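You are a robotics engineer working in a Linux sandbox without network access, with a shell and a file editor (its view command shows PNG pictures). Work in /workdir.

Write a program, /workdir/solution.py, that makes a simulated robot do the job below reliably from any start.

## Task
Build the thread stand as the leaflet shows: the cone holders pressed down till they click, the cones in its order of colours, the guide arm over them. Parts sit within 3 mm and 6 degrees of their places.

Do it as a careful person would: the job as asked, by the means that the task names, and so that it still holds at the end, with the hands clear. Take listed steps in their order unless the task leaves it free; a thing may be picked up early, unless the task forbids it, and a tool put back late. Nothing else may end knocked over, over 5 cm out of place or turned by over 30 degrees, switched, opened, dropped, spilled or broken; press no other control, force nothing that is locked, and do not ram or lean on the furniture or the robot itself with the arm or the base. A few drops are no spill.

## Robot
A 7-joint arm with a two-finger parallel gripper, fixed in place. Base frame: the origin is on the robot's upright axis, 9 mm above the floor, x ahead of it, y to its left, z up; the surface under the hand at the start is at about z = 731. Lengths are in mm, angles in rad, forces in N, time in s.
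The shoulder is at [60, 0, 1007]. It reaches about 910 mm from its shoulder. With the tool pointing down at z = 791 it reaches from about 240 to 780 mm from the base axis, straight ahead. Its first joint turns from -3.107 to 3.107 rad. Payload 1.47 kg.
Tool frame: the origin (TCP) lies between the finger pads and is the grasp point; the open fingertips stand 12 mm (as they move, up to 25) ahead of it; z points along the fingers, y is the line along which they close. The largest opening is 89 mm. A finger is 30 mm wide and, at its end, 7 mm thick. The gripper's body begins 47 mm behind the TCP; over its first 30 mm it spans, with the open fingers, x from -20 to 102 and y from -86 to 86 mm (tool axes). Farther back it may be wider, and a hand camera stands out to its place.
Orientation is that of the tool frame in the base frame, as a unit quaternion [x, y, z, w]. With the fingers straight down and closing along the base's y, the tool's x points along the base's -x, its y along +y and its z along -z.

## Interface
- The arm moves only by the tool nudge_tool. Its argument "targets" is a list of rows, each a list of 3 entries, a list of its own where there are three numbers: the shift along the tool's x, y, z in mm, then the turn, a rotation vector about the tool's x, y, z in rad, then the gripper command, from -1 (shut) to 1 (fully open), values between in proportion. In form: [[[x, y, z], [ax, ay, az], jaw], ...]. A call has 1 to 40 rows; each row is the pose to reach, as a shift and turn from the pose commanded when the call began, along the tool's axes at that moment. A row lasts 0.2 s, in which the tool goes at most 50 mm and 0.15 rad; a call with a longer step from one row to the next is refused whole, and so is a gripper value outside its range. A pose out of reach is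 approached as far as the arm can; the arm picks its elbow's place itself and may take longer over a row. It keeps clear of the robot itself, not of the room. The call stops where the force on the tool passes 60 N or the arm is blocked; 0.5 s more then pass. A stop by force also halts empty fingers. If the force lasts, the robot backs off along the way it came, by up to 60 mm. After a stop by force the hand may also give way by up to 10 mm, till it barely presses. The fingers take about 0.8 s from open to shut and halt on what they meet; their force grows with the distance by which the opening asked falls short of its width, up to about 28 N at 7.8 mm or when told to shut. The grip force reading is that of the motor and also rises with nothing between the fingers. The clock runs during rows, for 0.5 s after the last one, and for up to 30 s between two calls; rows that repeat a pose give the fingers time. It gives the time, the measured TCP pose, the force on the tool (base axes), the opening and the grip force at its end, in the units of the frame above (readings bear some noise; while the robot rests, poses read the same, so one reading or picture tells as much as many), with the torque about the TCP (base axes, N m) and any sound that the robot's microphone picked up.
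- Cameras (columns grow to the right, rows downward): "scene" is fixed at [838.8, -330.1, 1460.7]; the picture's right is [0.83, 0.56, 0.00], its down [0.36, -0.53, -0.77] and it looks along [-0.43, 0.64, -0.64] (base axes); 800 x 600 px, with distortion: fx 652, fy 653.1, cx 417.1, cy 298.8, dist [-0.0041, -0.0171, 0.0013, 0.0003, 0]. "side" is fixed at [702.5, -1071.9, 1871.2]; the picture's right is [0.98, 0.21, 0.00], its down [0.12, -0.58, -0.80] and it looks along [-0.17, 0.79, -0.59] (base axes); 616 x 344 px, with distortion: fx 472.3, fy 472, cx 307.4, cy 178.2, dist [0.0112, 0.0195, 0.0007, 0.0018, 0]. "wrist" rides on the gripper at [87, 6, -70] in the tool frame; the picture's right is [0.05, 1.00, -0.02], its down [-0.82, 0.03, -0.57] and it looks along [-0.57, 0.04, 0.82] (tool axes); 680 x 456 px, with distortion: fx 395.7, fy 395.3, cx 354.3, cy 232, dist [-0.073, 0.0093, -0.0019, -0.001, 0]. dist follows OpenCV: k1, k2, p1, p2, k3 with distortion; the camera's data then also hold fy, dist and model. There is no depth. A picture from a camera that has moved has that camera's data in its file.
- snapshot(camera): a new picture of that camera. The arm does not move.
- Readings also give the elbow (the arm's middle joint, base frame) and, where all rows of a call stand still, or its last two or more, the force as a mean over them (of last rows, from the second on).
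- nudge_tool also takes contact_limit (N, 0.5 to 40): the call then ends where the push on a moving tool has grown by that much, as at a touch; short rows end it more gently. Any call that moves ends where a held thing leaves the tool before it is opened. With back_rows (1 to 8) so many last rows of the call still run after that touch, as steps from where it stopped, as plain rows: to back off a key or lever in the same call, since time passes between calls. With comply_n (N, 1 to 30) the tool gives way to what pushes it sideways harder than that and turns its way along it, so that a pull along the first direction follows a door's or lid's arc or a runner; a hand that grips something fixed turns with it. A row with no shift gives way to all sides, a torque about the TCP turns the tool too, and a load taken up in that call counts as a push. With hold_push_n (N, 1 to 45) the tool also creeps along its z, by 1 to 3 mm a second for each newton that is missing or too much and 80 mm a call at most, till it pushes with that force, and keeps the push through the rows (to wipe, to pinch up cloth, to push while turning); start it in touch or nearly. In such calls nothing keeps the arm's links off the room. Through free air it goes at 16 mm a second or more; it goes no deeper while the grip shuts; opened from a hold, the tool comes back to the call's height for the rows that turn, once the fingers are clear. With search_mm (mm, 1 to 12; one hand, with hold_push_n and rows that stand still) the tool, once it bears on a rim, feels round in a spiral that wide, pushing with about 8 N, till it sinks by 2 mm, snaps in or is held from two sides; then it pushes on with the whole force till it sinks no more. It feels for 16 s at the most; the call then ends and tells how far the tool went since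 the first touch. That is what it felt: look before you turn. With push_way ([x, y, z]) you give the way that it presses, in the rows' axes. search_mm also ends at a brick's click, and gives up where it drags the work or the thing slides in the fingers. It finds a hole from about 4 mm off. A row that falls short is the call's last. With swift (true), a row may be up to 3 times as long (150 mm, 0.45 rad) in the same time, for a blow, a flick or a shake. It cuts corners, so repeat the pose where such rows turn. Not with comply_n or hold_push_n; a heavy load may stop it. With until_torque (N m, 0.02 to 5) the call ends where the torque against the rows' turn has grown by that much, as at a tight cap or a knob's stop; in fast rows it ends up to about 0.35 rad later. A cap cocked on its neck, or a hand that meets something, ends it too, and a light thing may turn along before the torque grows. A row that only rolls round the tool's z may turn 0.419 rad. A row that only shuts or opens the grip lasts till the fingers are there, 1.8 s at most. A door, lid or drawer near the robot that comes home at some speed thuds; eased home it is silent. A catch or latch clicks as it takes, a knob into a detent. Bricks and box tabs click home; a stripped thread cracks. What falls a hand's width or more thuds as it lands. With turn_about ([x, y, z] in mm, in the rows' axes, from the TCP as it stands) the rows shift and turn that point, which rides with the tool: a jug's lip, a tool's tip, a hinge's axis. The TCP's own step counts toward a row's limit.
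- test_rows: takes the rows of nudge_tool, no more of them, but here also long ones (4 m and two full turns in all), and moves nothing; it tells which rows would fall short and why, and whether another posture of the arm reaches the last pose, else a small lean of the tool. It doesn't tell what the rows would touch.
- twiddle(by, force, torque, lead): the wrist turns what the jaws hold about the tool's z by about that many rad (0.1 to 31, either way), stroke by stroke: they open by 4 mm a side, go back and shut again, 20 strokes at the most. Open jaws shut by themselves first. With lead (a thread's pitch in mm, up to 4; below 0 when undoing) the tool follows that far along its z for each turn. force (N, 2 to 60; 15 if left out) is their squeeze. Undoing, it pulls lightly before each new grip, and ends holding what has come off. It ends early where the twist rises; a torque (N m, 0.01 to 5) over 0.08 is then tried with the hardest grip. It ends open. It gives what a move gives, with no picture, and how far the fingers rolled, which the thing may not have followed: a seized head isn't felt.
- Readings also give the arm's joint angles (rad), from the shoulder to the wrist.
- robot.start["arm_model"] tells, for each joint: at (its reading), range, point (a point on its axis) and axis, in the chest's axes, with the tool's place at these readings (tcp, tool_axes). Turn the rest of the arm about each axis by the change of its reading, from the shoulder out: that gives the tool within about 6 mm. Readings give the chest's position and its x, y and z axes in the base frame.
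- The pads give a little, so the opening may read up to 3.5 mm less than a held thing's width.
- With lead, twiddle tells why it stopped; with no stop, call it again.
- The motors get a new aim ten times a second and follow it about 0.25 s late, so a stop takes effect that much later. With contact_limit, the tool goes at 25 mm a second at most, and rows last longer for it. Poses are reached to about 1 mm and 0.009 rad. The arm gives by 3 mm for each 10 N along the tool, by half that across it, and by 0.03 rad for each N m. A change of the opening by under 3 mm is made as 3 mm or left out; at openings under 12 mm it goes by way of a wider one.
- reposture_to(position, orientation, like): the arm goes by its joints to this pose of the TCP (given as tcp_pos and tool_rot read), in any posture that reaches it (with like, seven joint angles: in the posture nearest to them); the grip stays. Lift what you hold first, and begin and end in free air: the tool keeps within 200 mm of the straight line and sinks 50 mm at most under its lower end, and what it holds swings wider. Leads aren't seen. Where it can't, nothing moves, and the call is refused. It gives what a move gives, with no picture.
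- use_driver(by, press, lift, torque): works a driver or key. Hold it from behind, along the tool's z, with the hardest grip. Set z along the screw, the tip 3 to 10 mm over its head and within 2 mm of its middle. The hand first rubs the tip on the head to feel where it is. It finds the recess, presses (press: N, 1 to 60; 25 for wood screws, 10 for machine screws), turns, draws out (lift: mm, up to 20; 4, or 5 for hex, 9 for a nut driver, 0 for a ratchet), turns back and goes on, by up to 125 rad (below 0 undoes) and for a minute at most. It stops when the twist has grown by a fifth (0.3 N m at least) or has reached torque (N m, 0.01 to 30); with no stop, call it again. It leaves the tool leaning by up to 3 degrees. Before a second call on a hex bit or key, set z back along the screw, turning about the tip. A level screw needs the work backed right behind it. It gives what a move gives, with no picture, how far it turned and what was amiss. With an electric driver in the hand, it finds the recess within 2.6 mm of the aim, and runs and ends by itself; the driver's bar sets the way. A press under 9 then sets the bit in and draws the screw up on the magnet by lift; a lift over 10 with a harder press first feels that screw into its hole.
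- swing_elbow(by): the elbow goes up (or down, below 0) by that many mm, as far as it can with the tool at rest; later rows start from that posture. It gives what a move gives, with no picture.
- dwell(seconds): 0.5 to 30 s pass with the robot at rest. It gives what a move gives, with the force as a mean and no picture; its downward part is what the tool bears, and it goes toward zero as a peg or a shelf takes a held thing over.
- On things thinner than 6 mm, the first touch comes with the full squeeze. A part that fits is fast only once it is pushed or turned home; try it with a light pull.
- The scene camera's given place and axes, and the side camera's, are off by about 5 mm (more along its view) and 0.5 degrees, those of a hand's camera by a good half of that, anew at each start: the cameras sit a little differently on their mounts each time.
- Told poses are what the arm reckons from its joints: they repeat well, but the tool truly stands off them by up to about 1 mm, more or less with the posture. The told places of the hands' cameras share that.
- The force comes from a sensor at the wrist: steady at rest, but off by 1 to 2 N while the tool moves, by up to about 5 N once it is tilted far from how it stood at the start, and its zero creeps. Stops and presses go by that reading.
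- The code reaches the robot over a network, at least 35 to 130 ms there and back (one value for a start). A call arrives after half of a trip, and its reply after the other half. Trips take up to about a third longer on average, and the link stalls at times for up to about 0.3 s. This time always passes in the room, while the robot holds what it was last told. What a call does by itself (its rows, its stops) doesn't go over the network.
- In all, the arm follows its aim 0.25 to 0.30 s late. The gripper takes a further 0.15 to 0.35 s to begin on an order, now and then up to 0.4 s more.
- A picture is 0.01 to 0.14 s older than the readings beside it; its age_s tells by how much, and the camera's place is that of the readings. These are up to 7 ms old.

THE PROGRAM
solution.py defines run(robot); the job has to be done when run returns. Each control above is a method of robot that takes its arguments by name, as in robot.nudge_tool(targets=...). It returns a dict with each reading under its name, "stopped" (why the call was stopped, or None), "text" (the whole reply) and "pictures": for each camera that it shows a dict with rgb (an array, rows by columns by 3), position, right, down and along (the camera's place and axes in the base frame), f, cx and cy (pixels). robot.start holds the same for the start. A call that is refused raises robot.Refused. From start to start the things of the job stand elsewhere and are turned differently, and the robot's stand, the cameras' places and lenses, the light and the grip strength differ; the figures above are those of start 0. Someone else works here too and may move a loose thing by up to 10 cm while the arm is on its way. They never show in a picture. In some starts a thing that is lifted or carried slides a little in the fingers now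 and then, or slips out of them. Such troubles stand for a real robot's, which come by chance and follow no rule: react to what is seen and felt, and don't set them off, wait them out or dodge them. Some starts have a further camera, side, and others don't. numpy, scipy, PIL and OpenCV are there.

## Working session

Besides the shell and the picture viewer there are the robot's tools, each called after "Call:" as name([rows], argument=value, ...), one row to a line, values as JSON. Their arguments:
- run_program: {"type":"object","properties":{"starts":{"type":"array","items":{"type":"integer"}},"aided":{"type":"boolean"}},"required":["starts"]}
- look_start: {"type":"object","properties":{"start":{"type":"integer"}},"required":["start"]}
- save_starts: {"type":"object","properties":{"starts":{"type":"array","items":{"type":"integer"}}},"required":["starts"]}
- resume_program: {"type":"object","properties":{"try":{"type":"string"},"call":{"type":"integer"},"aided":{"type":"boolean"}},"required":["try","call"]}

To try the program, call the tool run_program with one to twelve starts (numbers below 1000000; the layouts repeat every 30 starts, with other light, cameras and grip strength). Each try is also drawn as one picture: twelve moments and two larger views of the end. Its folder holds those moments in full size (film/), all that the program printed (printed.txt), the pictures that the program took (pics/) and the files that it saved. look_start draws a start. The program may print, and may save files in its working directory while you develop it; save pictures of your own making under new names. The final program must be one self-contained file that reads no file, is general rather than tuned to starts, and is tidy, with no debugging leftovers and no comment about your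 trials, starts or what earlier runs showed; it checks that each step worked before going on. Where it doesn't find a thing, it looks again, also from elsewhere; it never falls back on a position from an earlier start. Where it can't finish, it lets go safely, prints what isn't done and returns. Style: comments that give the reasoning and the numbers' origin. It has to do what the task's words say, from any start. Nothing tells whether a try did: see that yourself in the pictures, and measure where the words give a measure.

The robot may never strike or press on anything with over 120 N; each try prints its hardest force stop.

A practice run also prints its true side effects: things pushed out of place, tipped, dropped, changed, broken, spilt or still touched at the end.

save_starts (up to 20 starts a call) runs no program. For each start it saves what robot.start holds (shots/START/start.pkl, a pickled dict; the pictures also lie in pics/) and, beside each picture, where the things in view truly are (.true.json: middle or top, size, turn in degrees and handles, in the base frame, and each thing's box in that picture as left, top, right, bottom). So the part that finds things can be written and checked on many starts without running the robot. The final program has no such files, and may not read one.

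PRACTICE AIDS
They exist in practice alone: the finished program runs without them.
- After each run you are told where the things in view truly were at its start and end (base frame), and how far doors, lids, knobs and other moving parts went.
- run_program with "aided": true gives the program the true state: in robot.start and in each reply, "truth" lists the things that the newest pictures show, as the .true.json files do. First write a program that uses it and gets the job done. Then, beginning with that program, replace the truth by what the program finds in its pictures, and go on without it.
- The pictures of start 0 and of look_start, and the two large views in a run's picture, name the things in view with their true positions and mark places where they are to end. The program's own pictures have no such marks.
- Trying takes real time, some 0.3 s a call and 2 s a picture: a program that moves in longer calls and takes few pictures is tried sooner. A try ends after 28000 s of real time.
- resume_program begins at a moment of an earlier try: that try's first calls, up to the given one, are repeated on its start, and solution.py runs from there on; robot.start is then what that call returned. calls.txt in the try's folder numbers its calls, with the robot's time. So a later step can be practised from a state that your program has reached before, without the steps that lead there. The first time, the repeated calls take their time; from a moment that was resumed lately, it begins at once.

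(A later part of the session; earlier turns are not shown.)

```bash
cd /workdir && cat src/50_bench.py
```

```text
# ---------------------------------------------------------------- what stands where on the bench

def yaws_of(kind):
    return np.arange(0, SYMMETRY.get(kind, 0.01), np.pi / 24)


def find_top(views, middle, tint):
    """The outline of the bench top, a rectangle of about 1290 by 715 mm. It is found by its long
    straight edges, since in the light's sheen its tint fades to that of the floor."""
    offsets = span(950, 5)
    points = middle + np.dstack([*np.meshgrid(offsets, offsets), np.zeros((len(offsets),) * 2)])
    slopes, likeness, looks = 0, 0, 0
    for view in views:
        pixels = view.project(points)
        free = sample(1 - fingers(view.tool, view.opening).silhouette(view), pixels)
        free, plan = cv2.erode(free, np.ones((9, 9))), sample(tints(view), pixels)
        slopes += free[..., None] * np.array(np.gradient(plan * [4, 4, 1], axis=(1, 0)))
        likeness += free * (1 - 2 * ramp(norm(plan[..., :2] - tint), 0.05, 0.12))
        looks += free
    slopes, likeness = slopes / np.maximum(looks, 1)[..., None], likeness / np.maximum(looks, 1)

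    def lines(plan, heading, distances, along):
        """The plan's values on lines across this heading, one line to a row."""
        places = (distances[:, None, None] * level(heading)
                  + along[:, None] * level(heading + np.pi / 2))
        return sample(plan.astype(np.float32), (places[..., :2] - offsets[0]) / 5)

    def strength(heading, *where):
        """How clearly these lines show as edges. The marbling cancels out over 200 mm."""
        steps = lines(np.tensordot(level(heading)[:2], slopes, 1), heading, *where)
        return np.tanh(norm(cv2.blur(steps, (41, 1))) / 0.07).mean(axis=1)

    distances, shifts = np.arange(60, 600, 2.5), span(250, 5)
    fronts = {h: strength(h, distances, span(600, 5)) for h in bearing(-middle) + span(0.9, 0.008)}
    heading = max(fronts, key=lambda h: fronts[h].max())
    front = distances[fronts[heading].argmax()]
    crosswise = (heading + np.pi / 2, span(250 + 645, 5), np.arange(100, 600, 5) - front)
    edges = maximum_filter1d(strength(*crosswise), 5)
    tinted = np.cumsum(lines(likeness, *crosswise).mean(axis=1)) / 15
    ends = (edges + tinted)[-len(shifts):] + (edges - tinted)[:len(shifts)]
    outline = Pose(middle, about_z(heading)) @ Pose([front, shifts[ends.argmax()], 0])
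    corners = outline([[0, -645, 0], [0, 645, 0], [-715, 645, 0], [-715, -645, 0]])
    return corners[:, :2].astype(np.float32)


def within(outline, point):
    """How far the point lies inside the outline."""
    return cv2.pointPolygonTest(outline, (float(point[0]), float(point[1])), True)


def find_base(views, rough_z, wanted):
    """The base, which also gives the bench's height and the set's size; None if not seen."""
    found = [(score, body, view) for view in views for scale in (0.95, 1.02, 1.09, 1.16)
             for score, body in spot(view, Body("base", Pose([0, 0, rough_z]), scale),
                                     yaws_of("base"), wanted)]
    if not found:
        return None
    # The best picture is one that shows all of it, near its middle.
    _, base, view = max(found, key=lambda f: f[0] - norm(f[2].project(f[1].middle())
                                                         - f[2].centre) / 1500)
    # The silhouette fits both ways round; the edges of pins and socket tell which is right.
    trials = [refine(trial, [view], [8, 8, 0, 0, 0, 0.1, 0.05], reaches=(6, 4, 3, 2))
              for half in (0, np.pi)
              for trial in scan(base, [view], [about_z(half + a) for a in span(0.09, 0.03)],
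                                lattice(span(8, 2), span(8, 2), [0]), pivot=base.middle(),
                                blur=2.5, keep=2)]
    base = max(trials, key=lambda b: support(b, [view]))
    # One picture can't tell near and small from far and large; the others can.
    eye = view.camera.p
    trials = [Body("base", Pose(eye + k * (base.pose.p - eye), base.pose.R), k * base.scale)
              for k in 1 + span(0.07, 0.005)]
    base = max(trials, key=lambda b: support(b, views))
    base = refine(base, views, [8, 8, 8, 0, 0, 0.05, 0.03])
    return base if support(base, views) > 0.3 else None


def track(body, view, others=(), shift=4.0, spin=0.0):
    """The body fitted afresh, as it stands on the bench within this shift and turn."""
    grid, others = span(shift, min(1.5, shift / 3)), in_the_way(body, [view], others)
    turns = [about_z(a) for a in span(spin, 0.02)]
    trials = scan(body, [view], turns, lattice(grid, grid, [0]), others, body.middle(), keep=3)
    slack = [2, 2, 0, 0, 0, 0.02 * (body.kind in SYMMETRY or spin > 0), 0]
    trials = [refine(b, [view], slack, others) for b in (body, *trials)]
    # A shadow's edge may fit as well as the part's; of like fits the nearer is the likelier.
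    return max(trials, key=lambda b: support(b, [view], others)
               - 0.08 * norm(b.middle() - body.middle()) / shift)


def colour_share(body, view, others=()):
    """How much of the body's visible silhouette has its paint; None if little of it shows."""
    if view.inside(view.project(body.corners())).mean() < 0.4:
        return None
    pixels = np.argwhere(body.silhouette(view))[:, ::-1]
    pixels = pixels[::len(pixels) // 1000 + 1]
    if len(pixels) == 0:
        return None
    eye, beyond = view.camera.p, view.camera(2000 * view.rays(pixels))
    shown = ~fingers(view.tool, view.opening).hides(beyond, eye, 0)
    for other in others:
        if other.hides(body.corners(), eye, -1.0).any():
            shown &= ~other.hides(beyond, eye, 0)
    if shown.mean() <= 0.4:
        return None
    columns, rows = pixels[shown].T
    return view.paint[PAINT[body.kind]][rows, columns].mean(dtype=float)


def calibrate(base, views, mount):
    """Fit the base and the camera's mount together to pictures from several sides."""
    for depths, shift in ((span(24, 8), 16), (span(4, 4), 6)):
        # Each picture is first fitted alone, which tells its edges apart in spite of the mount.
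        guides = []
        for view in views:
            sight = unit(base.middle() - view.camera.p)
            trials = [track(base.moved(base.pose.shifted(depth * sight)), view, (), shift, 0.02)
                      for depth in depths]
            guides.append(best_of([refine(b, [view], [6, 6, 6, 0.01, 0.01, 0.02, 0])
                                   for b in trials], [view]))
        # The task gives the mount's error as about 3 mm and 0.3 degrees.
        slack = [10, 10, 10, 0, 0, 0.05, 0.03] + [3] * 3 + [0.005] * 3
        base = refine(base, views, slack, reaches=(2, 3, 2, 2), mount=mount, guides=guides)
    return base


def gather(views, model, wanted, others=()):
    """The places where several pictures agree on such a part: [(score, body)], the best first."""
    groups = []
    for score, body in sorted((hit for view in views
                               for hit in spot(view, model, yaws_of(model.kind), wanted, others)),
                              key=lambda hit: -hit[0]):
        group = next((g for g in groups if norm(g[1].middle() - body.middle()) < 20), None)
        if group is None:
            groups.append([[score], body])
        else:
            group[0].append(score)
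    return sorted(((scores[0] + 0.1 * sum(s - 0.6 for s in scores[1:3] if s > 0.6), body)
                   for scores, body in groups), key=lambda hit: -hit[0])


def find_leaflet(views, near, yaw, coarse=True):
    """The leaflet, sought round this place and yaw as a page brighter than all beside it."""
    # Closing takes the print off the page.
    lights = [cv2.morphologyEx(np.log(cv2.GaussianBlur(v.rgb[..., 0].astype(np.float32), (0, 0), 1.5)
                                      + 6), cv2.MORPH_CLOSE, np.ones((15, 15))) for v in views]
    half = PAGE_WIDTH / 2
    border = Shape().frame(-half, half, 0, PAGE_HEIGHT, 0, 9).edges
    inward = np.cross(UP, border[:, 3:])
    for reach, step, spin in [(260, 20, 0.8)] * coarse + [(30, 5, 0.15)]:
        places = near + lattice(span(reach, step), span(reach, step), [0])
        yaws = yaw + span(spin, step / 200)
        score, seen = np.zeros((2, len(yaws), len(places)))
        for i, (view, light) in itertools.product(range(len(yaws)), zip(views, lights)):
            R = about_z(yaws[i]) @ turn([PAGE_SLOPE, 0, 0])
            on, off = (view.project((border[:, :3] + side * step * inward) @ R.T + places[:, None])
                       for side in (0.8, -0.8))
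            valid = view.inside(on) & view.inside(off)
            score[i] += (valid * np.tanh((sample(light, on) - sample(light, off)) / 0.2)).sum(1)
            seen[i] += valid.sum(1)
        score /= seen + 20
        i, j = np.unravel_index(score.argmax(), score.shape)
        yaw, near = yaws[i], places[j]
    if score.max() < 0.3:
        return None
    return Body("leaflet", Pose(near, about_z(yaw) @ turn([PAGE_SLOPE, 0, 0])))


def read_leaflet(view, leaflet):
    """The cones' colours in step 5, from left to right with the socket behind; None if unclear."""
    # Step 5 is the first panel of the page's second row; these are its cones' middles, in mm.
    cones = np.array([[-178.0, 149, 0], [-155, 146, 0], [-132, 142, 0]])

    def colours(places, half):
        patch = lattice(span(half, half / 3), span(1.5 * half, half / 3), [0])
        pixels = view.project(leaflet.world(places[..., None, :] + patch))
        return np.median(sample(view.rgb, pixels), axis=-2)

    # Each of the inks is darker than the paper in one channel, which shows where they truly are.
    inks = colours(cones + lattice(span(9, 1.5), span(9, 1.5), [0])[:, None], 4)
    inks = inks[inks.min(axis=2).max(axis=1).argmin()] / np.maximum(colours(cones[1], 40), 1)
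    navy = inks[:, 0].argmin()
    rust, gold = sorted({0, 1, 2} - {navy}, key=lambda i: inks[i, 1] / max(inks[i, 0], 0.01))
    warmth = inks[:, 0] - inks[:, 2]
    LOG("INKS", inks.ravel())
    if warmth[navy] > 0.06 or min(warmth[[rust, gold]]) < 0.12 or inks[gold, 1] < inks[rust, 1] + 0.07:
        return None
    return [{gold: "gold", rust: "rust", navy: "navy"}[i] for i in range(3)]


def find_standing_mast(views, model, reach, others):
    """The mast upright within this reach of the model, on a plate or on the bench."""
    shifts = lattice(span(reach, 2), span(reach, 2), [0])
    for other in others:
        if other.kind in ("rest", "base"):
            plate = other.scale * (REST_FLOOR if other.kind == "rest" else PLATE_TOP)
            shifts[other.distance(model.pose.p + shifts + 3 * UP) < 0, 2] = plate
        else:
            shifts = shifts[other.distance(model.pose.p + shifts + 40 * UP) > 0]
    views = [v for v in views if v.inside(v.project(model.middle()))]
    if not views:
        return None
    # It mirrors the bench, so only its edges show it.
    trials = scan(model, views, [about_z(a) for a in span(0.65, 0.26)], shifts, keep=6)
    mast = best_of([refine(b, views, [2, 2, 0, 0, 0, 0.2, 0], others) for b in trials], views, others)
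    LOG("STANDING", mast.pose.p, mast.pose.p - model.pose.p, np.degrees(mast.pose.yaw), support(mast, views, others))
    return mast


def swung_to_foot(mast, view):
    """The held mast, swung till its foot ends where the socket's dark hole begins to show."""
    across, steps = view.tool.R[:, 1], span(8, 0.25)
    points = mast.pose.p + lattice(MAST_HALF * mast.scale + steps, span(4, 1)) @ [np.cross(UP, across),
                                                                           across]
    light = sample(view.tone, view.project(points)).reshape(len(steps), -1).mean(axis=1)
    fall = light[:-6] - light[6:]
    LOG("FOOT", steps[3:-3][fall.argmax()], fall.max())
    if fall.max() < 0.6:
        return mast
    swing = steps[3:-3][fall.argmax()] / norm(mast.pose.p - grip_point(mast))
    return mast.moved(mast.pose.turned(turn(swing * across), grip_point(mast)))


def swung_by_taper(mast, view):
    """The mast that is held crosswise, swung till its sides taper as the picture shows."""
    point, across, square = grip_point(mast), view.tool.R[:, 1], (-MAST_HALF, MAST_HALF) * 2
    bar = Body("mast", Pose(point, mast.pose.R), mast.scale, Shape().box(*square, -110, 80, 100))
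    seen = refine(bar, [view], [4, 1, 0, 0.01, 0.25, 0.02, 0], reaches=(8, 5, 3, 2, 2),
                  axes=np.column_stack([np.cross(across, UP), across, UP]))
    swing = turn_of(seen.pose.R @ bar.pose.R.T) @ across
    LOG("TAPER", np.degrees(swing), seen.pose.p - point, support(seen, [view]))
    # This is good to 2 degrees, and the fingers mostly keep it better than that.
    return mast.moved(mast.pose.turned(turn(swing * across * (abs(swing) > 0.05)), point))


def track_top(view, mast, others):
    """The mast in its socket, which lets it lean by a degree."""
    turns = [turn([a, b, 0]) for a, b in lattice(span(0.03, 0.005), span(0.03, 0.005))]
    others = in_the_way(mast, [view], others)
    trials = scan(mast, [view], turns, np.zeros((1, 3)), others, keep=8)
    return best_of([refine(b, [view], [0.5, 0.5, 0.5, 0.02, 0.02, 0.05, 0], others) for b in trials],
                   [view], others)


def ways_of_lying(model):
    """How a part that fell may come to rest: upright, on its side, or upside down."""
    # The taper tips a lying cone or holder by 6 degrees. Upside down, the guide arm rests on its
    # cap and on its bar, which makes 22 degrees.
    tilts = {"cushion": [0, np.pi / 2], "dish": [0, np.pi / 2], "rest": [0],
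             "guide": [0, np.pi - 0.39]}.get(model.kind, [0, np.pi / 2 + 0.1, np.pi])
    ways = [laid(model.moved(Pose(R=turn([tilt, 0, 0]))), model.pose.p[2]) for tilt in tilts]
    return ways + [turned_over(ways[0])] * (model.kind == "dish")


def turned_over(disc):
    """The dish or cushion in the same place with its other face up."""
    pose = disc.pose @ Pose(HEIGHT[disc.kind] * disc.scale * UP, turn([np.pi, 0, 0]))
    shape = SHAPES["upturned dish" if pose.tilt > 1.6 and disc.kind == "dish" else disc.kind]
    return Body(disc.kind, pose, disc.scale, shape)


def laid(body, z):
    """The body moved up or down till its lowest point is at this height."""
    return body.moved(body.pose.shifted((z - body.corners()[:, 2].min()) * UP))


def fit_level(body, views, others):
    """The body fitted to the edges as it lies, by shifting and turning it on the bench."""
    spin = 0.15 * (body.kind in SYMMETRY or np.sin(body.pose.tilt) > 0.1)
    trials = scan(body, views, [about_z(a) for a in span(spin, 0.05)],
                  lattice(span(10, 2), span(10, 2), [0]), others, body.middle(), keep=3)
    return best_of([refine(b, views, [4, 4, 0, 0, 0, spin, 0], others) for b in trials],
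                   views, others)


def fit_propped(body, views, others):
    """The body fitted where it rests on other things: tilted, and nearer to the first camera."""
    sight = unit(views[0].camera.p - body.middle())
    shifts = lattice(span(9, 3), span(9, 3), np.arange(0, 45, 4)) @ [[1, 0, 0], [0, 1, 0], sight]
    axes = body.pose.R if body.kind not in SYMMETRY else np.eye(3)
    turns = [turn(axes @ [a, b, 0]) for a, b in lattice(span(0.72, 0.18), span(0.72, 0.18))]
    if np.sin(body.pose.tilt) > 0.7:    # its colour hardly tells a lying part's two ends apart
        turns += [about_z(np.pi) @ R for R in turns]
    trials = scan(body, views, turns, shifts, (), body.middle(), blur=2.0, keep=6)
    return best_of([refine(b, views, [4, 4, 4, 0.15, 0.15, 0.15, 0], others) for b in trials],
                   views, others)


def at_rest(body, floor, others):
    """Whether the body could lie like this: in nothing, and on the bench or against something."""
    skin = body.world(np.vstack(body.shape.skin))
    heights = skin[:, 2] - floor
    gap = min(min(o.distance(skin).min(), body.distance(o.world(np.vstack(o.shape.skin))).min())
              for o in others)
    middle = body.middle()
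    twin = any(o.kind == body.kind and norm(o.middle() - middle) < 7 for o in others)
    borne = heights.min() < 2 and norm(np.ptp(skin[heights < 2], axis=0)) > 8
    return heights.min() > -2.5 and gap > -4 and not twin and (gap < 5 or borne)


def find_anew(views, model, wanted, others):
    """A part that was moved or fell, however it lies; None if the pictures don't show it."""
    floor, hits = model.pose.p[2], []
    # It may lie on top of anything, so only what could pass for it is left out of the search.
    alike = [o for o in others if PAINT.get(o.kind, "white") == PAINT[model.kind]]
    for lying, view in itertools.product(ways_of_lying(model), views):
        yaws = yaws_of("guide" if np.sin(lying.pose.tilt) > 0.1 else model.kind)
        hits += [(score, body, view) for score, body in spot(view, lying, yaws, wanted, alike)[:3]]
    hits.sort(key=lambda hit: -hit[0])
    best, merit = None, 0.43
    # Lying level is the likelier, so a propped fit has to be clearly the better one.
    for fit, count, handicap in ((fit_level, 10, 0.0), (fit_propped, 5, 0.06)):
        for _, body, view in hits[:count] if merit < 0.72 else ():
            showing = [view] + [v for v in views
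                                if v is not view and v.inside(v.project(body.middle()))]
            near = in_the_way(body, showing, others)
            body = fit(body, showing, near)
            LOG("   anew", fit.__name__, _, body.middle(), body.pose.tilt, support(body, showing, near), at_rest(body, floor, others))
            # An upright dish shows all the edges of an upturned one, and its inner rim too.
            score = (support(body, showing, near) - handicap
                     - 0.2 * (body.shape is SHAPES["upturned dish"]))
            if score > merit and at_rest(body, floor, others):
                best, merit = body, score
    # A cushion's two faces are alike.
    return turned_over(best) if best and best.kind == "cushion" and best.pose.tilt > 1.6 else best


def long_edges(view, wanted, floor, others):
    """The picture's longest straight edges on the bench, as the lines of sight to their ends."""
    grey = np.clip(15 * view.tone.mean(axis=2), 0, 255).astype(np.uint8)
    known = np.zeros_like(grey)
    for body in (fingers(view.tool, view.opening), *others):
        mask = body.silhouette(view)
        inner = cv2.erode(mask, np.ones((9, 9))) * (body.kind == "base")
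        known |= cv2.dilate(mask, np.ones((7, 7))) - inner
    lines = cv2.HoughLinesP(cv2.Canny(grey, 12, 30) * (1 - known), 1, np.pi / 360, 35,
                            minLineLength=45, maxLineGap=4)
    ends = sorted(np.reshape([] if lines is None else lines, (-1, 2, 2)),
                  key=lambda pair: -norm(pair[1] - pair[0]))
    return [rays for rays in map(view.rays, ends)
            if wanted(view.hit(rays, floor).mean(axis=0))][:14]


def find_fallen_mast(views, model, wanted, others):
    """The mast as it lies or leans, sought along long straight edges; None if there is none."""
    floor, half, length = model.pose.p[2], MAST_HALF * model.scale, HEIGHT["mast"] * model.scale
    trials = []
    for view in views:
        for rays in long_edges(view, wanted, floor, others):
            # The edge's ends may be at any heights, as long as one end of the mast is down.
            heights = 2 * half + np.arange(0, 170, 3.0)
            a, b = (view.hit(rays[[i]], floor + lattice(heights, heights)[:, [i]]) for i in (0, 1))
            way, spare = unit(b - a), length - norm(b - a)
            lowest = np.minimum(a[:, 2], b[:, 2]) - spare * np.abs(way[:, 2]) - floor
            points = a[:, None] + np.linspace(0, 1, 16)[:, None] * (b - a)[:, None]
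            score = 100.0 * ((lowest < 35) & (spare > -10))
            for other in views:
                pixels = other.project(points)
                score += edge_likeness(other, pixels, unit(pixels[:, -1:] - pixels[:, :1]), 1.5)
            for i in {0, score.argmax()}:
                side = unit(np.cross(UP, way[i]))
                R = np.column_stack([side, np.cross(way[i], side), way[i]])
                mast = Body("mast", Pose((a[i] + b[i] - length * way[i]) / 2, R), model.scale,
                            SHAPES["fallen mast"])
                shifts = lattice(span(2 * half, half / 3), [-half], span(abs(spare[i]) / 2 + 9, 3))
                trials += scan(mast, views, [np.eye(3)], shifts @ R.T, keep=1)
    trials.sort(key=lambda mast: -support(mast, views))
    trials = [refine(mast, views, [4, 4, 3, 0.02, 0.02, 0.03, 0], others) for mast in trials[:10]]
    trials = [mast for mast in trials if at_rest(mast, floor, others)]
    [LOG("   fallen", m.middle(), m.pose.tilt, support(m, views, others)) for m in trials[:4]]
    return best_of(trials, views, others) if trials else None
```

```bash
cd /workdir && cat src/60_scene.py
```

```text
# The least shares of its edges and of its paint that a part shows when it is in its place. A white
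# holder has faint edges; mast and arm, which may lean, find many by chance.
SHOWS = {"dish": (0.6, 0.65), "cushion": (0.53, 0.85), "holder": (0.4, 0.4), "mast": (0.62, 0),
         "guide": (0.62, 0.2), **dict.fromkeys(CONES, (0.5, 0.4))}


class Scene:
    """What is known of the bench: the stand, the loose parts, and the part in the hand."""

    def __init__(self, top, base):
        self.top, self.base, self.leaflet = top, base, None
        self.loose = []
        self.built = []      # posed in the stand's frame
        self.held = None     # posed in the tool's frame

    @property
    def floor(self):
        return self.base.pose.p[2]

    def model(self, kind):
        return Body(kind, Pose([0, 0, self.floor]), self.base.scale)

    def bodies(self, *but):
        built = [b.moved(self.base.pose @ b.pose) for b in self.built if b not in but]
        return [b for b in (self.base, self.leaflet, *self.loose, *built) if b and b not in but]

    def obstacles(self, *but):
        return np.vstack([b.world(np.vstack(b.shape.skin)) for b in self.bodies(*but)])

    def on_bench(self, point):
        return within(self.top, point) > -5

    def of_kind(self, kind):
        return [b for b in self.loose if b.kind == kind]

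    def lacking(self, kind):
        return COUNT[kind] - sum(b.kind == kind for b in (*self.loose, *self.built, self.held) if b)

    def replace(self, old, new):
        self.loose[self.loose.index(old)] = new
        return new

    def stands(self, part):
        """Whether the part stands upright, on the bench or, the mast, in its rest."""
        return part.pose.tilt < 0.06 and part.pose.p[2] < self.floor + 2 + 10 * (part.kind == "mast")

    def add_mast(self, views, dropped_at=None, allowance=0.0):
        """Find the mast: standing by its rest, or, given where it was last, anywhere. The wider
        the search, the better other edges fit by chance, and the more support a find needs."""
        model, others = self.model("mast"), self.bodies()
        places = [(need, rest.pose, reach) for rest in self.of_kind("rest")
                  for need, reach in ((0.35, 44), (0.5, 130))]
        finds = []
        if dropped_at is not None:
            places.append((0.5, Pose(dropped_at).at_height(self.floor), 90))
            # The bench's own edge is long and straight too.
            finds.append((0.55, find_fallen_mast(views, model, lambda p: within(self.top, p) > 25,
                                                 others)))
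        finds += [(need, find_standing_mast(views, model.moved(at), reach, others))
                  for need, at, reach in places]
        margin, mast = max(((support(m, views, others) - need, m) for need, m in finds if m),
                           key=lambda find: find[0], default=(-1, None))
        if margin + allowance > 0:
            top = mast.world(HEIGHT["mast"] * UP)
            # It fell on its foot and toppled away from there.
            if not self.stands(mast) and norm(top - dropped_at) < norm(mast.pose.p - dropped_at):
                mast = mast.moved(Pose(top, mast.pose.R @ turn([np.pi, 0, 0])))
            self.loose.append(mast)

    def take_stock(self, views, calibrated):
        """Find the upright parts by their colour and, once the camera is calibrated, confirm them
        by their edges. Of two kinds with one paint the larger comes first."""
        self.loose = []
        for kind in ("gold", "rust", "guide", "rest", "navy", "cushion", "dish", "holder"):
            for score, part in gather(views, self.model(kind), self.on_bench, self.bodies())[:8]:
                if not self.lacking(kind):
                    break
                if calibrated:
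                    showing = [v for v in views if v.inside(v.project(part.middle()))]
                    others = in_the_way(part, showing, self.bodies())
                    part = fit_level(part, showing, others)
                    LOG("MEASURE", kind, part.middle(), score, support(part, showing, others))
                    score = (score + 2 * support(part, showing, others)) / 3
                if score > 0.47:
                    self.loose.append(part)
            if kind == "rest":
                self.add_mast(views, allowance=0.0 if calibrated else 0.1)

    def forget_gone(self, views):
        """Forget the parts whose place these pictures show to be empty, and give them."""
        gone = []
        for part in self.loose:
            shares = [colour_share(part, view, self.bodies(part))
                      for view in views if part.kind in PAINT]
            if any(s is not None and s < 0.6 for s in shares): LOG("   share", part.kind, shares)
            if max((s for s in shares if s is not None), default=1) < 0.2:
                gone.append(part)
        if any(b.kind == "rest" for b in gone):
            gone += filter(self.stands, self.of_kind("mast"))
        self.loose = [b for b in self.loose if b not in gone]
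        return gone

    def sight(self, part, view, shift):
        """Measure the part afresh near its known place; forget it if it is no longer there."""
        others = in_the_way(part, [view], self.bodies(part))
        if self.stands(part):
            seen = track(part, view, others, shift, 0.12 * (part.kind in SYMMETRY))
        else:
            seen = refine(track(part, view, others, shift, 0.12), [view],
                          [2, 2, 1, 0.03, 0.03, 0.05, 0], others)
        share = colour_share(seen, view, others) if part.kind in PAINT else None
        LOG("SIGHT", part.kind, seen.pose.p, seen.pose.p - part.pose.p, "yaw", np.degrees(seen.pose.yaw), "tilt", seen.pose.tilt, "sup", support(seen, [view], others), "col", share); REC(view, seen)
        # From close by, a millimetre's error in height already changes its apparent size.
        fit = support(refine(seen, [view], [1, 1, 0, 0, 0, 0, 0.02], others), [view], others)
        if part.kind == "dish" and abs(seen.pose.R[2, 2]) > 0.7:
            over = turned_over(seen)
            # An upright dish shows all the edges of an upturned one, and its inner rim too.
            if support(over, [view], others) > max(fit + (0.2 if over.pose.tilt > 1.6 else -0.2), 0.5):
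                self.replace(part, over)
                raise Trouble("from close by it shows its other face")
        if fit < 0.35 or share is not None and share < 0.2:
            self.loose.remove(part)
            raise Trouble(f"the picture doesn't show the {NAME[part.kind]} as it was thought to lie")
        return self.replace(part, seen)

    def sight_held(self, view):
        """Measure how the part sits in the fingers, where it may have slid and swung."""
        if view.opening < 5:
            raise Lost("the fingers are empty")
        body, across = self.held.moved(view.tool @ self.held.pose), view.tool.R[:, 1]
        axes, swings = np.column_stack([np.cross(across, UP), across, UP]), span(0.36, 0.06)
        if body.kind == "cushion":
            body.shape = squashed(SHAPES["cushion"], view.opening / grip_width(body))
        if body.shape is SHAPES["fallen mast"]:
            return self.hold(swung_by_taper(body, view), view.tool)
        hangs = body.kind == "mast"
        if hangs:
            swings = [0]        # its sides show no swing; its foot does
        turns, trials = [turn(a * across) for a in swings], []
        for sideways, loose in (([0], 0.3), (span(12, 1.5), 3)):
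            shifts = lattice(sideways, [0], span(15, 1.5)) @ axes.T
            slack = [loose, 1, 3, 0.003 + swings[-1] / 20, swings[-1] / 4, 0.02 * (body.kind in SYMMETRY), 0]
            trials += [refine(b, [view], slack, axes=axes, reaches=(8, 5, 3, 2)) for b in
                       [body] + scan(body, [view], turns, shifts, (), grip_point(body), 2.0, 3)]

        def merit(trial):
            """Few edges show between the fingers, and a wrong pose may fit them. So a fit has to
            be the better, the more it differs from a plain slide downwards."""
            sideways, _, up = (grip_point(trial) - grip_point(body)) @ axes
            swing = norm(turn_of(trial.pose.R @ body.pose.R.T))
            odd = 0.05 * abs(sideways) + max(0.05 * up, -(0.03 if hangs else 0.01) * up) + 1.5 * swing
            shown = min(1, len(trial.edges_in(view)) / (0.85 * len(body.edges_in(view)) + 1))
            return shown * support(trial, [view]) - min(odd, 0.25)

        seen = max(trials, key=merit)
        if hangs:
            seen = swung_to_foot(seen, view)
        pose = view.tool.inverse() @ seen.pose; LOG("HELD", pose.p, (grip_point(seen) - grip_point(body)) @ axes * -1, np.degrees(turn_of(pose.R @ self.held.pose.R.T)), support(seen, [view]), support(trials[0], [view])); REC(view, seen)
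        share = colour_share(seen, view) if body.kind == "cushion" else None
        if support(seen, [view]) < 0.4 and not hangs or share is not None and share < 0.4:
            raise Trouble("the picture doesn't show it sitting in the fingers as it was taken")
        return self.hold(seen, view.tool)

    def hold(self, part, tool):
        self.held = part.moved(tool.inverse() @ part.pose)
        return part

    def stand(self):
        """The base with what is on its pins, as one body."""
        shape = SHAPES["base"]
        for part in self.built[:12]:
            shape = shape.joined(part.shape, part.pose.p / part.scale)
        return Body("base", self.base.pose, self.base.scale, shape)

    def sight_stand(self, view, *in_front):
        """Measure the stand afresh, and the mast's lean in it. False if it isn't where it was."""
        others = [*in_front, *self.bodies(self.base, *self.built[:12])]
        if len(self.base.edges_in(view, others)) < 60 or view.tool.R[2, 2] > -0.5:
            return True         # a hand that leans far sees too little of it to measure
        stand = track(self.stand(), view, others, 4.5, 0.02)
        if support(stand, [view], others) < 0.5:
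            shoved = track(self.stand(), view, others, 18, 0.06)
            stand = unless_beaten(stand, shoved, [view], others)
        LOG("BASE", stand.pose.p - self.base.pose.p, np.degrees(stand.pose.yaw - self.base.pose.yaw), support(stand, [view], others)); REC(view, stand)
        if support(stand, [view], others) < 0.35:
            return False
        self.base = self.base.moved(stand.pose)
        for mast in self.built[12:13]:
            seen = refine(mast.moved(stand.pose @ mast.pose), [view], [0, 0, 0, 0.004, 0.004, 0, 0],
                          [*in_front, *self.bodies(mast)], reaches=(8, 5, 3, 2))
            LOG("MAST top", stand.own(seen.world([0, 0, 241])), support(seen, [view], in_front)); REC(view, seen)
            mast.pose = stand.pose.inverse() @ seen.pose
        return True

    def find_stand(self, views):
        """Find the stand again, should someone have moved it."""
        views = [v for v in views if v.inside(v.project(self.base.corners())).mean() > 0.5]
        if views and support(self.stand(), views) < 0.5:
            trials = scan(self.base, views, [about_z(a) for a in span(0.6, 0.05)],
                          lattice(span(110, 5), span(110, 5), [0]), blur=4.0, keep=2)
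            trials = [fit_level(self.stand().moved(b.pose), views, ()) for b in trials]
            old = self.base.pose.p  # LOG
            self.base = self.base.moved(unless_beaten(self.stand(), best_of(trials, views), views).pose)
            LOG("STAND MOVED", self.base.pose.p - old)

    def seat(self, kind, slot):
        """The pose that the part is to end in; slot counts the pins from -1 to 1."""
        if kind == "guide":
            mast = next(b for b in self.built if b.kind == "mast")
            place = mast.world([0, 0, HEIGHT["mast"] - CAP_DEPTH])
        else:
            place = self.base.scale * np.array([slot * PIN_PITCH, SOCKET_Y * (kind == "mast"),
                                                SEAT[kind]])
        return self.base.pose @ Pose(place)

    def stroke(self, kind):
        """How far the part slides from where it first meets its pin or hole to its seat."""
        mouth = SOCKET_TOP if kind == "mast" else PIN_TOP
        return self.base.scale * (CAP_DEPTH if kind == "guide" else mouth - SEAT[kind])

    def height_over_seat(self, kind, slot, view):
        """How far above its seat the picture shows the part; None if it isn't on its way there."""
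        part = Body(kind, self.seat(kind, slot), self.base.scale)
        # What it encloses or rests on does not hide it, but a dish's rim hides a cushion's foot.
        others = in_the_way(part, [view], self.bodies())
        heights = np.arange(-4, self.stroke(kind), 1.0)
        shifts, slack = np.outer(heights, UP), [0.4, 0.4, 3, 0.015, 0.015, 0, 0]
        if kind in SYMMETRY:
            # The play in socket and cap lets the mast lean by a degree and the arm droop by three.
            shifts, slack = lattice(span(6, 1.5), span(6, 1.5), heights), [2, 2, 3, .04, .04, .04, 0]
        trials = scan(part, [view], [np.eye(3)], shifts, others)
        seen = best_of([refine(b, [view], slack, others) for b in trials + [part]], [view], others)
        share = colour_share(seen, view) if kind in PAINT else None
        LOG("PLACED", kind, seen.pose.p - part.pose.p, np.degrees(seen.pose.tilt), support(seen, [view], others), share); REC(view, seen)
        edges, paint = SHOWS[kind]
        if support(seen, [view], others) < edges or share is not None and share < paint:
            return None
        return seen.pose.p[2] - part.pose.p[2]

    def add_built(self, kind, slot, view):
        part = Body(kind, self.seat(kind, slot), self.base.scale)
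        if kind == "mast":
            part = track_top(view, part, self.bodies())
            LOG("MAST first", self.base.own(part.world([0, 0, 241])), support(part, [view])); REC(view, part)
        self.built.append(part.moved(self.base.pose.inverse() @ part.pose))
```

```bash
cd /workdir && cat src/70_plan.py
```

```text
# ---------------------------------------------------------------- planning

# For each part: the height at which it is held, its width there, and how far below that point
# the fingers reach. Tall parts are held above their centre of mass, so that they hang straight.
GRIP = {"dish": (5.2, 57.4, 4.0), "cushion": (4.8, 49.8, 3.3), "holder": (25.0, 34.6, 9.0),
        "guide": (19.0, 23.0, 11.0), "mast": (220.0, 12.8, 16.0),
        **dict.fromkeys(CONES, (72.0, 44.7, 12.0))}
# Leaning outwards gives the reach for far parts; past -0.55 the camera would touch the bench.
LEANS = (0.0, 0.15, -0.15, 0.3, -0.3, 0.45, -0.45, -0.55, 0.6, 0.75, 0.9, 1.0, 1.1)
AWKWARD = 20.0      # the cost of a pose that may turn the wrist over; more than any lean's
Grasp = collections.namedtuple("Grasp", "cost tool opening")
OVER_ALL = 135.0    # 20 mm above the tallest cones, wherever someone may have put them


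def grip_point(part):
    # A fallen mast is taken nearer its middle, or its weight would swing it in the fingers.
    return part.world([0, 0, 155 if part.shape is SHAPES["fallen mast"] else GRIP[part.kind][0]])


def grip_width(part):
    return GRIP[part.kind][1] * part.scale


def spins_of(kind):
    """The turns about its own axis that leave a part as it was."""
    return [about_z(a) for a in np.arange(0, 6.28, SYMMETRY.get(kind, np.pi / 12))]


class Planner:
    """Chooses grasps, ways of setting down and routes that the arm can reach and has room for."""

    def __init__(self, arm, scene):
        self.arm, self.scene = arm, scene

    def lowest(self, tool):
        """The height of the lowest point of the hand and of what it holds."""
        bodies, held = [self.arm.hand(tool, 30)], self.scene.held
        if held:
            bodies.append(held.moved(tool @ held.pose))
        return min(b.corners()[:, 2].min() for b in bodies)

    def raised(self, tool, height):
        """The pose lifted till its lowest point is this high over the bench, within reach."""
        tool = tool.shifted(max(0, self.scene.floor + height - self.lowest(tool)) * UP)
        while self.arm.posture(tool)[0] < 5 and self.arm.radius(tool.p) > 300:
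            tool = tool.shifted(-5 * level(self.arm.azimuth(tool.p)))
        return tool

    def route(self, goal, least_height, step):
        """Up, round and down, each stretch at the lowest height at which it is clear."""
        arm, scene, points = self.arm, self.scene, self.scene.obstacles()

        def room(tool):
            return arm.room(tool, arm.opening if scene.held else WIDE_OPEN, points, scene.floor,
                            scene.held)

        def clear_height(tool):
            # Near an end that is itself close to something, the gap only has to widen.
            enough = min(gap + 0.3 * norm((tool.p - p)[:2]) for p, gap in ends)
            enough = np.clip(enough, 10, 20 if scene.held else 30)
            heights = np.arange(max(least_height, self.lowest(tool) - scene.floor), 380, 25)
            return next((h for h in heights if room(self.raised(tool, h)) > enough), 380)

        start, end = self.raised(arm.aim, least_height), self.raised(goal, least_height)
        ends = [(tool.p, room(tool) - 2) for tool in (start, end)]
        # A load may go round the mast rather than over it: the higher it is carried and the
        # nearer the bench's edge, the likelier it is to roll off if it slips.
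        bows = lattice((0, 70, -70, 140, -140, 210, -210), (0, 60, -60))
        bows = bows[np.abs(bows).sum(axis=1) <= bool(scene.held) * norm((end.p - start.p)[:2]) / 1.5]
        best = (np.inf, [], [])
        for bow in bows:
            way, heights, risk = [start] + arm.arc(start, end, 0.9 * step, bow), [], 0
            for tool in way:
                if risk < best[0]:
                    heights.append(clear_height(tool))
                    risk += heights[-1] ** 2 / np.clip(within(scene.top, tool.p), 10, 150)
                    risk += 1e9 * (bow.any() and not arm.reaches(self.raised(tool, heights[-1]), 0))
            best = min(best, (risk, way, heights), key=lambda option: option[0])
        _, way, heights = best
        LOG("ROUTE", round(max(heights)), round(np.mean(heights)))
        return [*map(self.raised, way, maximum_filter1d(heights, 3)), goal]

    def headings(self, part):
        """The sides from which level fingers close on the part squarely."""
        if part.kind in SYMMETRY:
            normals = [side * axis for axis in part.pose.R.T[:2] for side in (1, -1)]
            most_level = min(abs(n[2]) for n in normals)
            return [bearing(n) + np.pi / 2 for n in normals if abs(n[2]) < most_level + 0.2]
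        if np.sin(part.pose.tilt) > 0.1:
            return bearing(part.pose.R[:, 2]) + np.array([0, np.pi])
        return self.arm.azimuth(part.pose.p) + np.arange(24) * np.pi / 12

    def grasp_pose(self, part, heading, lean):
        """The tool's pose with the grip point well inside the pads' lowest corner."""
        point, R, side = grip_point(part), hand_axes(heading, lean), 1 if lean >= 0 else -1
        depth = min(GRIP[part.kind][2] * part.scale, point[2] - self.scene.floor - 1.2)
        inset = min(15.0, 0.3 * max(depth, 1) / max(np.tan(abs(lean)), 1e-3))
        corner = point - depth * UP - side * inset * level(heading)
        return Pose(corner - R @ [-15.0 * side, 0, tip_ahead(grip_width(part))], R)

    def square_grasps(self, part):
        """(tool, opening, width) for all leans and all sides that meet the part squarely."""
        width = grip_width(part)
        for lean, heading in itertools.product(LEANS, self.headings(part)):
            yield self.grasp_pose(part, heading, lean), min(width + 18, WIDE_OPEN), width

    def askew(self, part):
        """Poses of the tool for a lying part: askew, canted round its axis, elsewhere along it."""
        axis, point = part.pose.R[:, 2], grip_point(part)
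        variants = (lattice([0], span(0.6, 0.3), [0]) if HEIGHT[part.kind] < 35 else
                    lattice(span(1.5, 0.3), (0, 0.3, -0.3), [0]) if part.kind == "holder" else
                    lattice(span(0.6, 0.3), (0, 0.3, -0.3), (0, -25, 15, -50)))
        for lean, heading, (skew, cant, along) in itertools.product(
                (0, 0.3, -0.3), self.headings(part), variants):
            tool = self.grasp_pose(part, heading + skew, lean)
            yield tool.turned(turn(cant * axis), point).shifted(along * axis)

    def tipped(self, part):
        """Poses of the tool that are tipped as the part is, from all sides, also less deep."""
        axis, point = part.pose.R[:, 2] * np.sign(part.pose.R[2, 2]), grip_point(part)
        tip = turn_of(shortest_turn(UP, axis))
        for rise, share, lean, heading in itertools.product(
                (0, 3), (1, 0.6), (0, 0.3, -0.3), np.arange(24) * np.pi / 12):
            tool = self.grasp_pose(part, heading, lean)
            yield tool.turned(turn(share * tip), point).shifted(rise * axis)

    def tight_grasps(self, part):
        """(tool, opening, width) for a part that is hemmed in, with the fingers barely open."""
        skin = part.world(np.vstack(part.shape.skin))
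        for tool in self.tipped(part) if abs(part.pose.R[2, 2]) > 0.7 else self.askew(part):
            x, y, z = tool.inverse()(skin).T
            width = 2 * np.abs(y[(np.abs(x) < 18) & (z < 30)]).max(initial=0)
            if 0 < width < WIDE_OPEN - 7:
                sunk = self.scene.floor + 1.2 - fingers(tool, width + 7).corners()[:, 2].min()
                yield tool.shifted(max(sunk, 0) * UP), width + 7, width

    @staticmethod
    def in_hand(part, tool):
        """The part in the tool's frame, once the fingers have centred and squared it."""
        R, across = tool.R.T @ part.pose.R, np.array([0.0, -1.0, 0.0])
        if part.kind == "guide" or abs(R[1, 2]) > 0.7:
            normal = max((side * axis for axis in R.T for side in (1, -1)), key=across.dot)
            R = shortest_turn(normal, across) @ R
        else:
            axis = unit(R[:, 2] * [1, 0, 1])
            R = np.column_stack([np.cross(across, axis), across, axis])
        point = tool.inverse()(grip_point(part)) * [1, 0, 1]
        return part.moved(Pose(point - grip_point(part.moved(Pose(R=R))), R))

    def grasp(self, part, goals, *gone):
        """The best grasp from which the part can be put at one of the goals; its cost is infinite
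        if there is none. The bodies in gone are no obstacles."""
        arm, points = self.arm, self.scene.obstacles(part, *gone)
        with_it = points
        if part.shape is SHAPES["fallen mast"]:     # its far ends may be in the hand's way
            skin = part.world(np.vstack(part.shape.skin))
            with_it = np.vstack([points, skin[norm(skin - grip_point(part)) > 70]])
        best, hemmed_in = Grasp(np.inf, None, None), True
        for ways in (self.square_grasps, self.tight_grasps):
            options = [(self.strain(way[0]), *way) for way in ways(part)]
            for cost, tool, opening, width in sorted(options, key=lambda option: option[0]):
                if cost > best.cost:
                    break
                if not (arm.reaches(tool) and arm.reaches(tool.shifted(50 * UP))):
                    continue
                # What the part lies on is below the fingertips, and no obstacle.
                above = with_it[with_it[:, 2] > self.lowest(tool) - 0.5]
                room = arm.room(tool, opening, above, self.scene.floor)
                # Nor may the fingers catch anything as they shut; foam gives to 0.6 of its width.
                near = above[norm(above - tool.p) < 90]
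                for gap in np.linspace(opening, width * (0.6 if part.kind == "cushion" else 1), 4):
                    room = fingers(tool, gap).distance(near).min(initial=room)
                hemmed_in &= room < 2 or cost > AWKWARD
                cost += 0.3 * max(0, 15 - room)
                setting = (room >= 2 and cost < best.cost
                           and self.setting(self.in_hand(part, tool), goals, points))
                if setting and cost + AWKWARD * arm.awkward(setting[0]) < best.cost:
                    best = Grasp(cost + AWKWARD * arm.awkward(setting[0]), tool, opening)
            if not hemmed_in:
                break
        return best

    def rake(self, part):
        """(tool, opening, shift) for drawing a hemmed-in part into the open, with the fingertips
        astride its top; None if there is no room even for that."""
        arm, scene, points = self.arm, self.scene, self.scene.obstacles(part)
        heights, opening = part.corners()[:, 2], 0.65 * grip_width(part)
        beside, shifts = points[points[:, 2] > heights.min() + 3], []
        for shift in (40 * level(a) for a in np.arange(16) * np.pi / 8):
            gaps = [part.distance(beside - t * shift).min() for t in np.linspace(0, 1, 6)]
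            if min(gaps) > min(gaps[0], 0) - 1 and within(scene.top, part.middle() + shift) > 40:
                shifts.append((gaps[-1], shift))
        tools = [self.grasp_pose(part, heading, lean).shifted(part.middle() - grip_point(part))
                 for lean in LEANS[:7] for heading in self.headings(part)]
        for _, shift in sorted(shifts, key=lambda pair: -pair[0]):
            for tool in sorted(tools, key=self.strain):
                # On a round part the tips come to rest an eighth of its width below its top.
                tool = tool.shifted((heights.max() - grip_width(part) / 8 - self.lowest(tool)) * UP)
                if all(arm.reaches(t) and arm.room(t, opening, beside, scene.floor) > 3
                       for t in (tool, tool.shifted(shift / 2), tool.shifted(shift))):
                    return tool, opening, shift
        return None

    def strain(self, tool):
        """A cost for leaning and rolling the hand."""
        lean, roll = np.arccos(np.clip(-tool.R[2, 2], -1, 1)), self.arm.coordinates(tool)[5]
        return 6 * lean + 0.5 * abs(roll) + AWKWARD * self.arm.awkward(tool)

    def setting(self, held, goals, points, spare=1.0):
        """(tool, drop) for the first goal that the held part can be put at. Flat parts may be let
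        go some way up their pin, which is longer than the fingers."""
        arm, opening = self.arm, grip_width(held) + 12
        pairs = [(goal @ held.pose.inverse(), goal) for goal in goals]
        pairs = [pair for pair in pairs if pair[0].R[2, 2] < 0.3 - 0.25 * spare]
        for tool, goal in sorted(pairs, key=lambda pair: arm.awkward(pair[0])):
            if all(arm.reaches(tool.shifted(z * UP), spare) for z in (0, 50 + 50 * spare)):
                on_edge = HEIGHT[held.kind] < 35 and goal.tilt > 1
                on_pin = HEIGHT[held.kind] < 20 and goal.p[2] > self.scene.floor + 12
                for drop in range(0, 19 if on_edge else 40 if on_pin else 1, 3):
                    room = arm.room(tool.shifted(drop * UP), opening, points, self.scene.floor)
                    if room > 4 * spare:
                        return tool, drop
        return None

    def seat_goals(self, kind, slot):
        """The part's seat in all its turns; first those with the fingers clear of its row."""
        seat = self.scene.seat(kind, slot)
        return [seat @ Pose(R=R) for R in sorted(spins_of(kind), key=lambda R: -R[0, 0])]

    def free_spots(self, part, count=5):
        """Roomy places on the bench, in easy reach and near the part."""
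        arm, scene = self.arm, self.scene
        spots = np.array([arm.place(r, arm.azimuth(scene.base.pose.p) + a, scene.floor)
                          for r, a in lattice(np.arange(380, 720, 30), span(1.3, 0.05))])
        free = cKDTree(scene.obstacles(part)[:, :2]).query(spots[:, :2])[0]
        free = np.minimum(free, [within(scene.top, spot) - 20 for spot in spots])
        need = norm((part.corners() - part.middle())[:, :2]).max() + 15
        merit = np.minimum(free, need + 70) - 0.1 * norm(spots - part.middle()) - 1e3 * (free < need)
        chosen = []
        for _ in range(count):
            chosen.append(spots[merit.argmax()])
            merit[norm(spots - chosen[-1]) < 100] -= 500
        return chosen

    def bench_goals(self, part, turns):
        """The part at the free spots, in each of these turns from the robot's point of view."""
        goals = []
        for spot, R in itertools.product(self.free_spots(part), turns):
            body = part.moved(Pose(R=about_z(self.arm.azimuth(spot)) @ R))
            goals.append(laid(body.moved(body.pose.shifted(spot - body.middle())), spot[2]).pose)
        return goals

    def stopovers(self, part, onward=None):
        """Goals on the bench for a part that can't go straight on to the onward goals, as
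        (cost of the detour, goals), the most useful first."""
        spins = sorted(spins_of("dish"), key=lambda R: -R[0, 0])
        if part.kind == "guide":
            spins = [R @ about_z(-np.pi / 2) for R in spins]
        if part.shape is not SHAPES["fallen mast"]:
            yield 12, self.bench_goals(part, spins)
        if HEIGHT[part.kind] < 35:
            # Let go on its edge 18 degrees past upright, it falls right side up.
            sides = (0,) if part.kind == "guide" else (np.pi / 2, -np.pi / 2)
            tilts = (1.25, np.pi - 1.25) if part.kind == "cushion" else (1.25,)
            yield 14, self.bench_goals(part, [R @ turn(tilt * level(a))
                                              for R in spins for a in sides for tilt in tilts])
        else:
            # Lying the right way, with room behind it, it can be taken with a strong lean.
            flat = turn([0, -np.pi / 2 - 0.1 * (part.kind != "mast"), 0])
            lying = self.bench_goals(part, [R @ flat for R in spins_of("dish")[::2]])
            handy = (goal for goal in lying
                     if onward and self.grasp(part.moved(goal), onward, part).cost < AWKWARD)
            for cost, goals in ((14, itertools.islice(handy, 6)), (60, lying)):
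                yield cost, [goal @ Pose(R=about_z(a)) for goal in goals for a in (0, np.pi)]
        yield 120, self.bench_goals(part, [R @ part.pose.R for R in spins])
```

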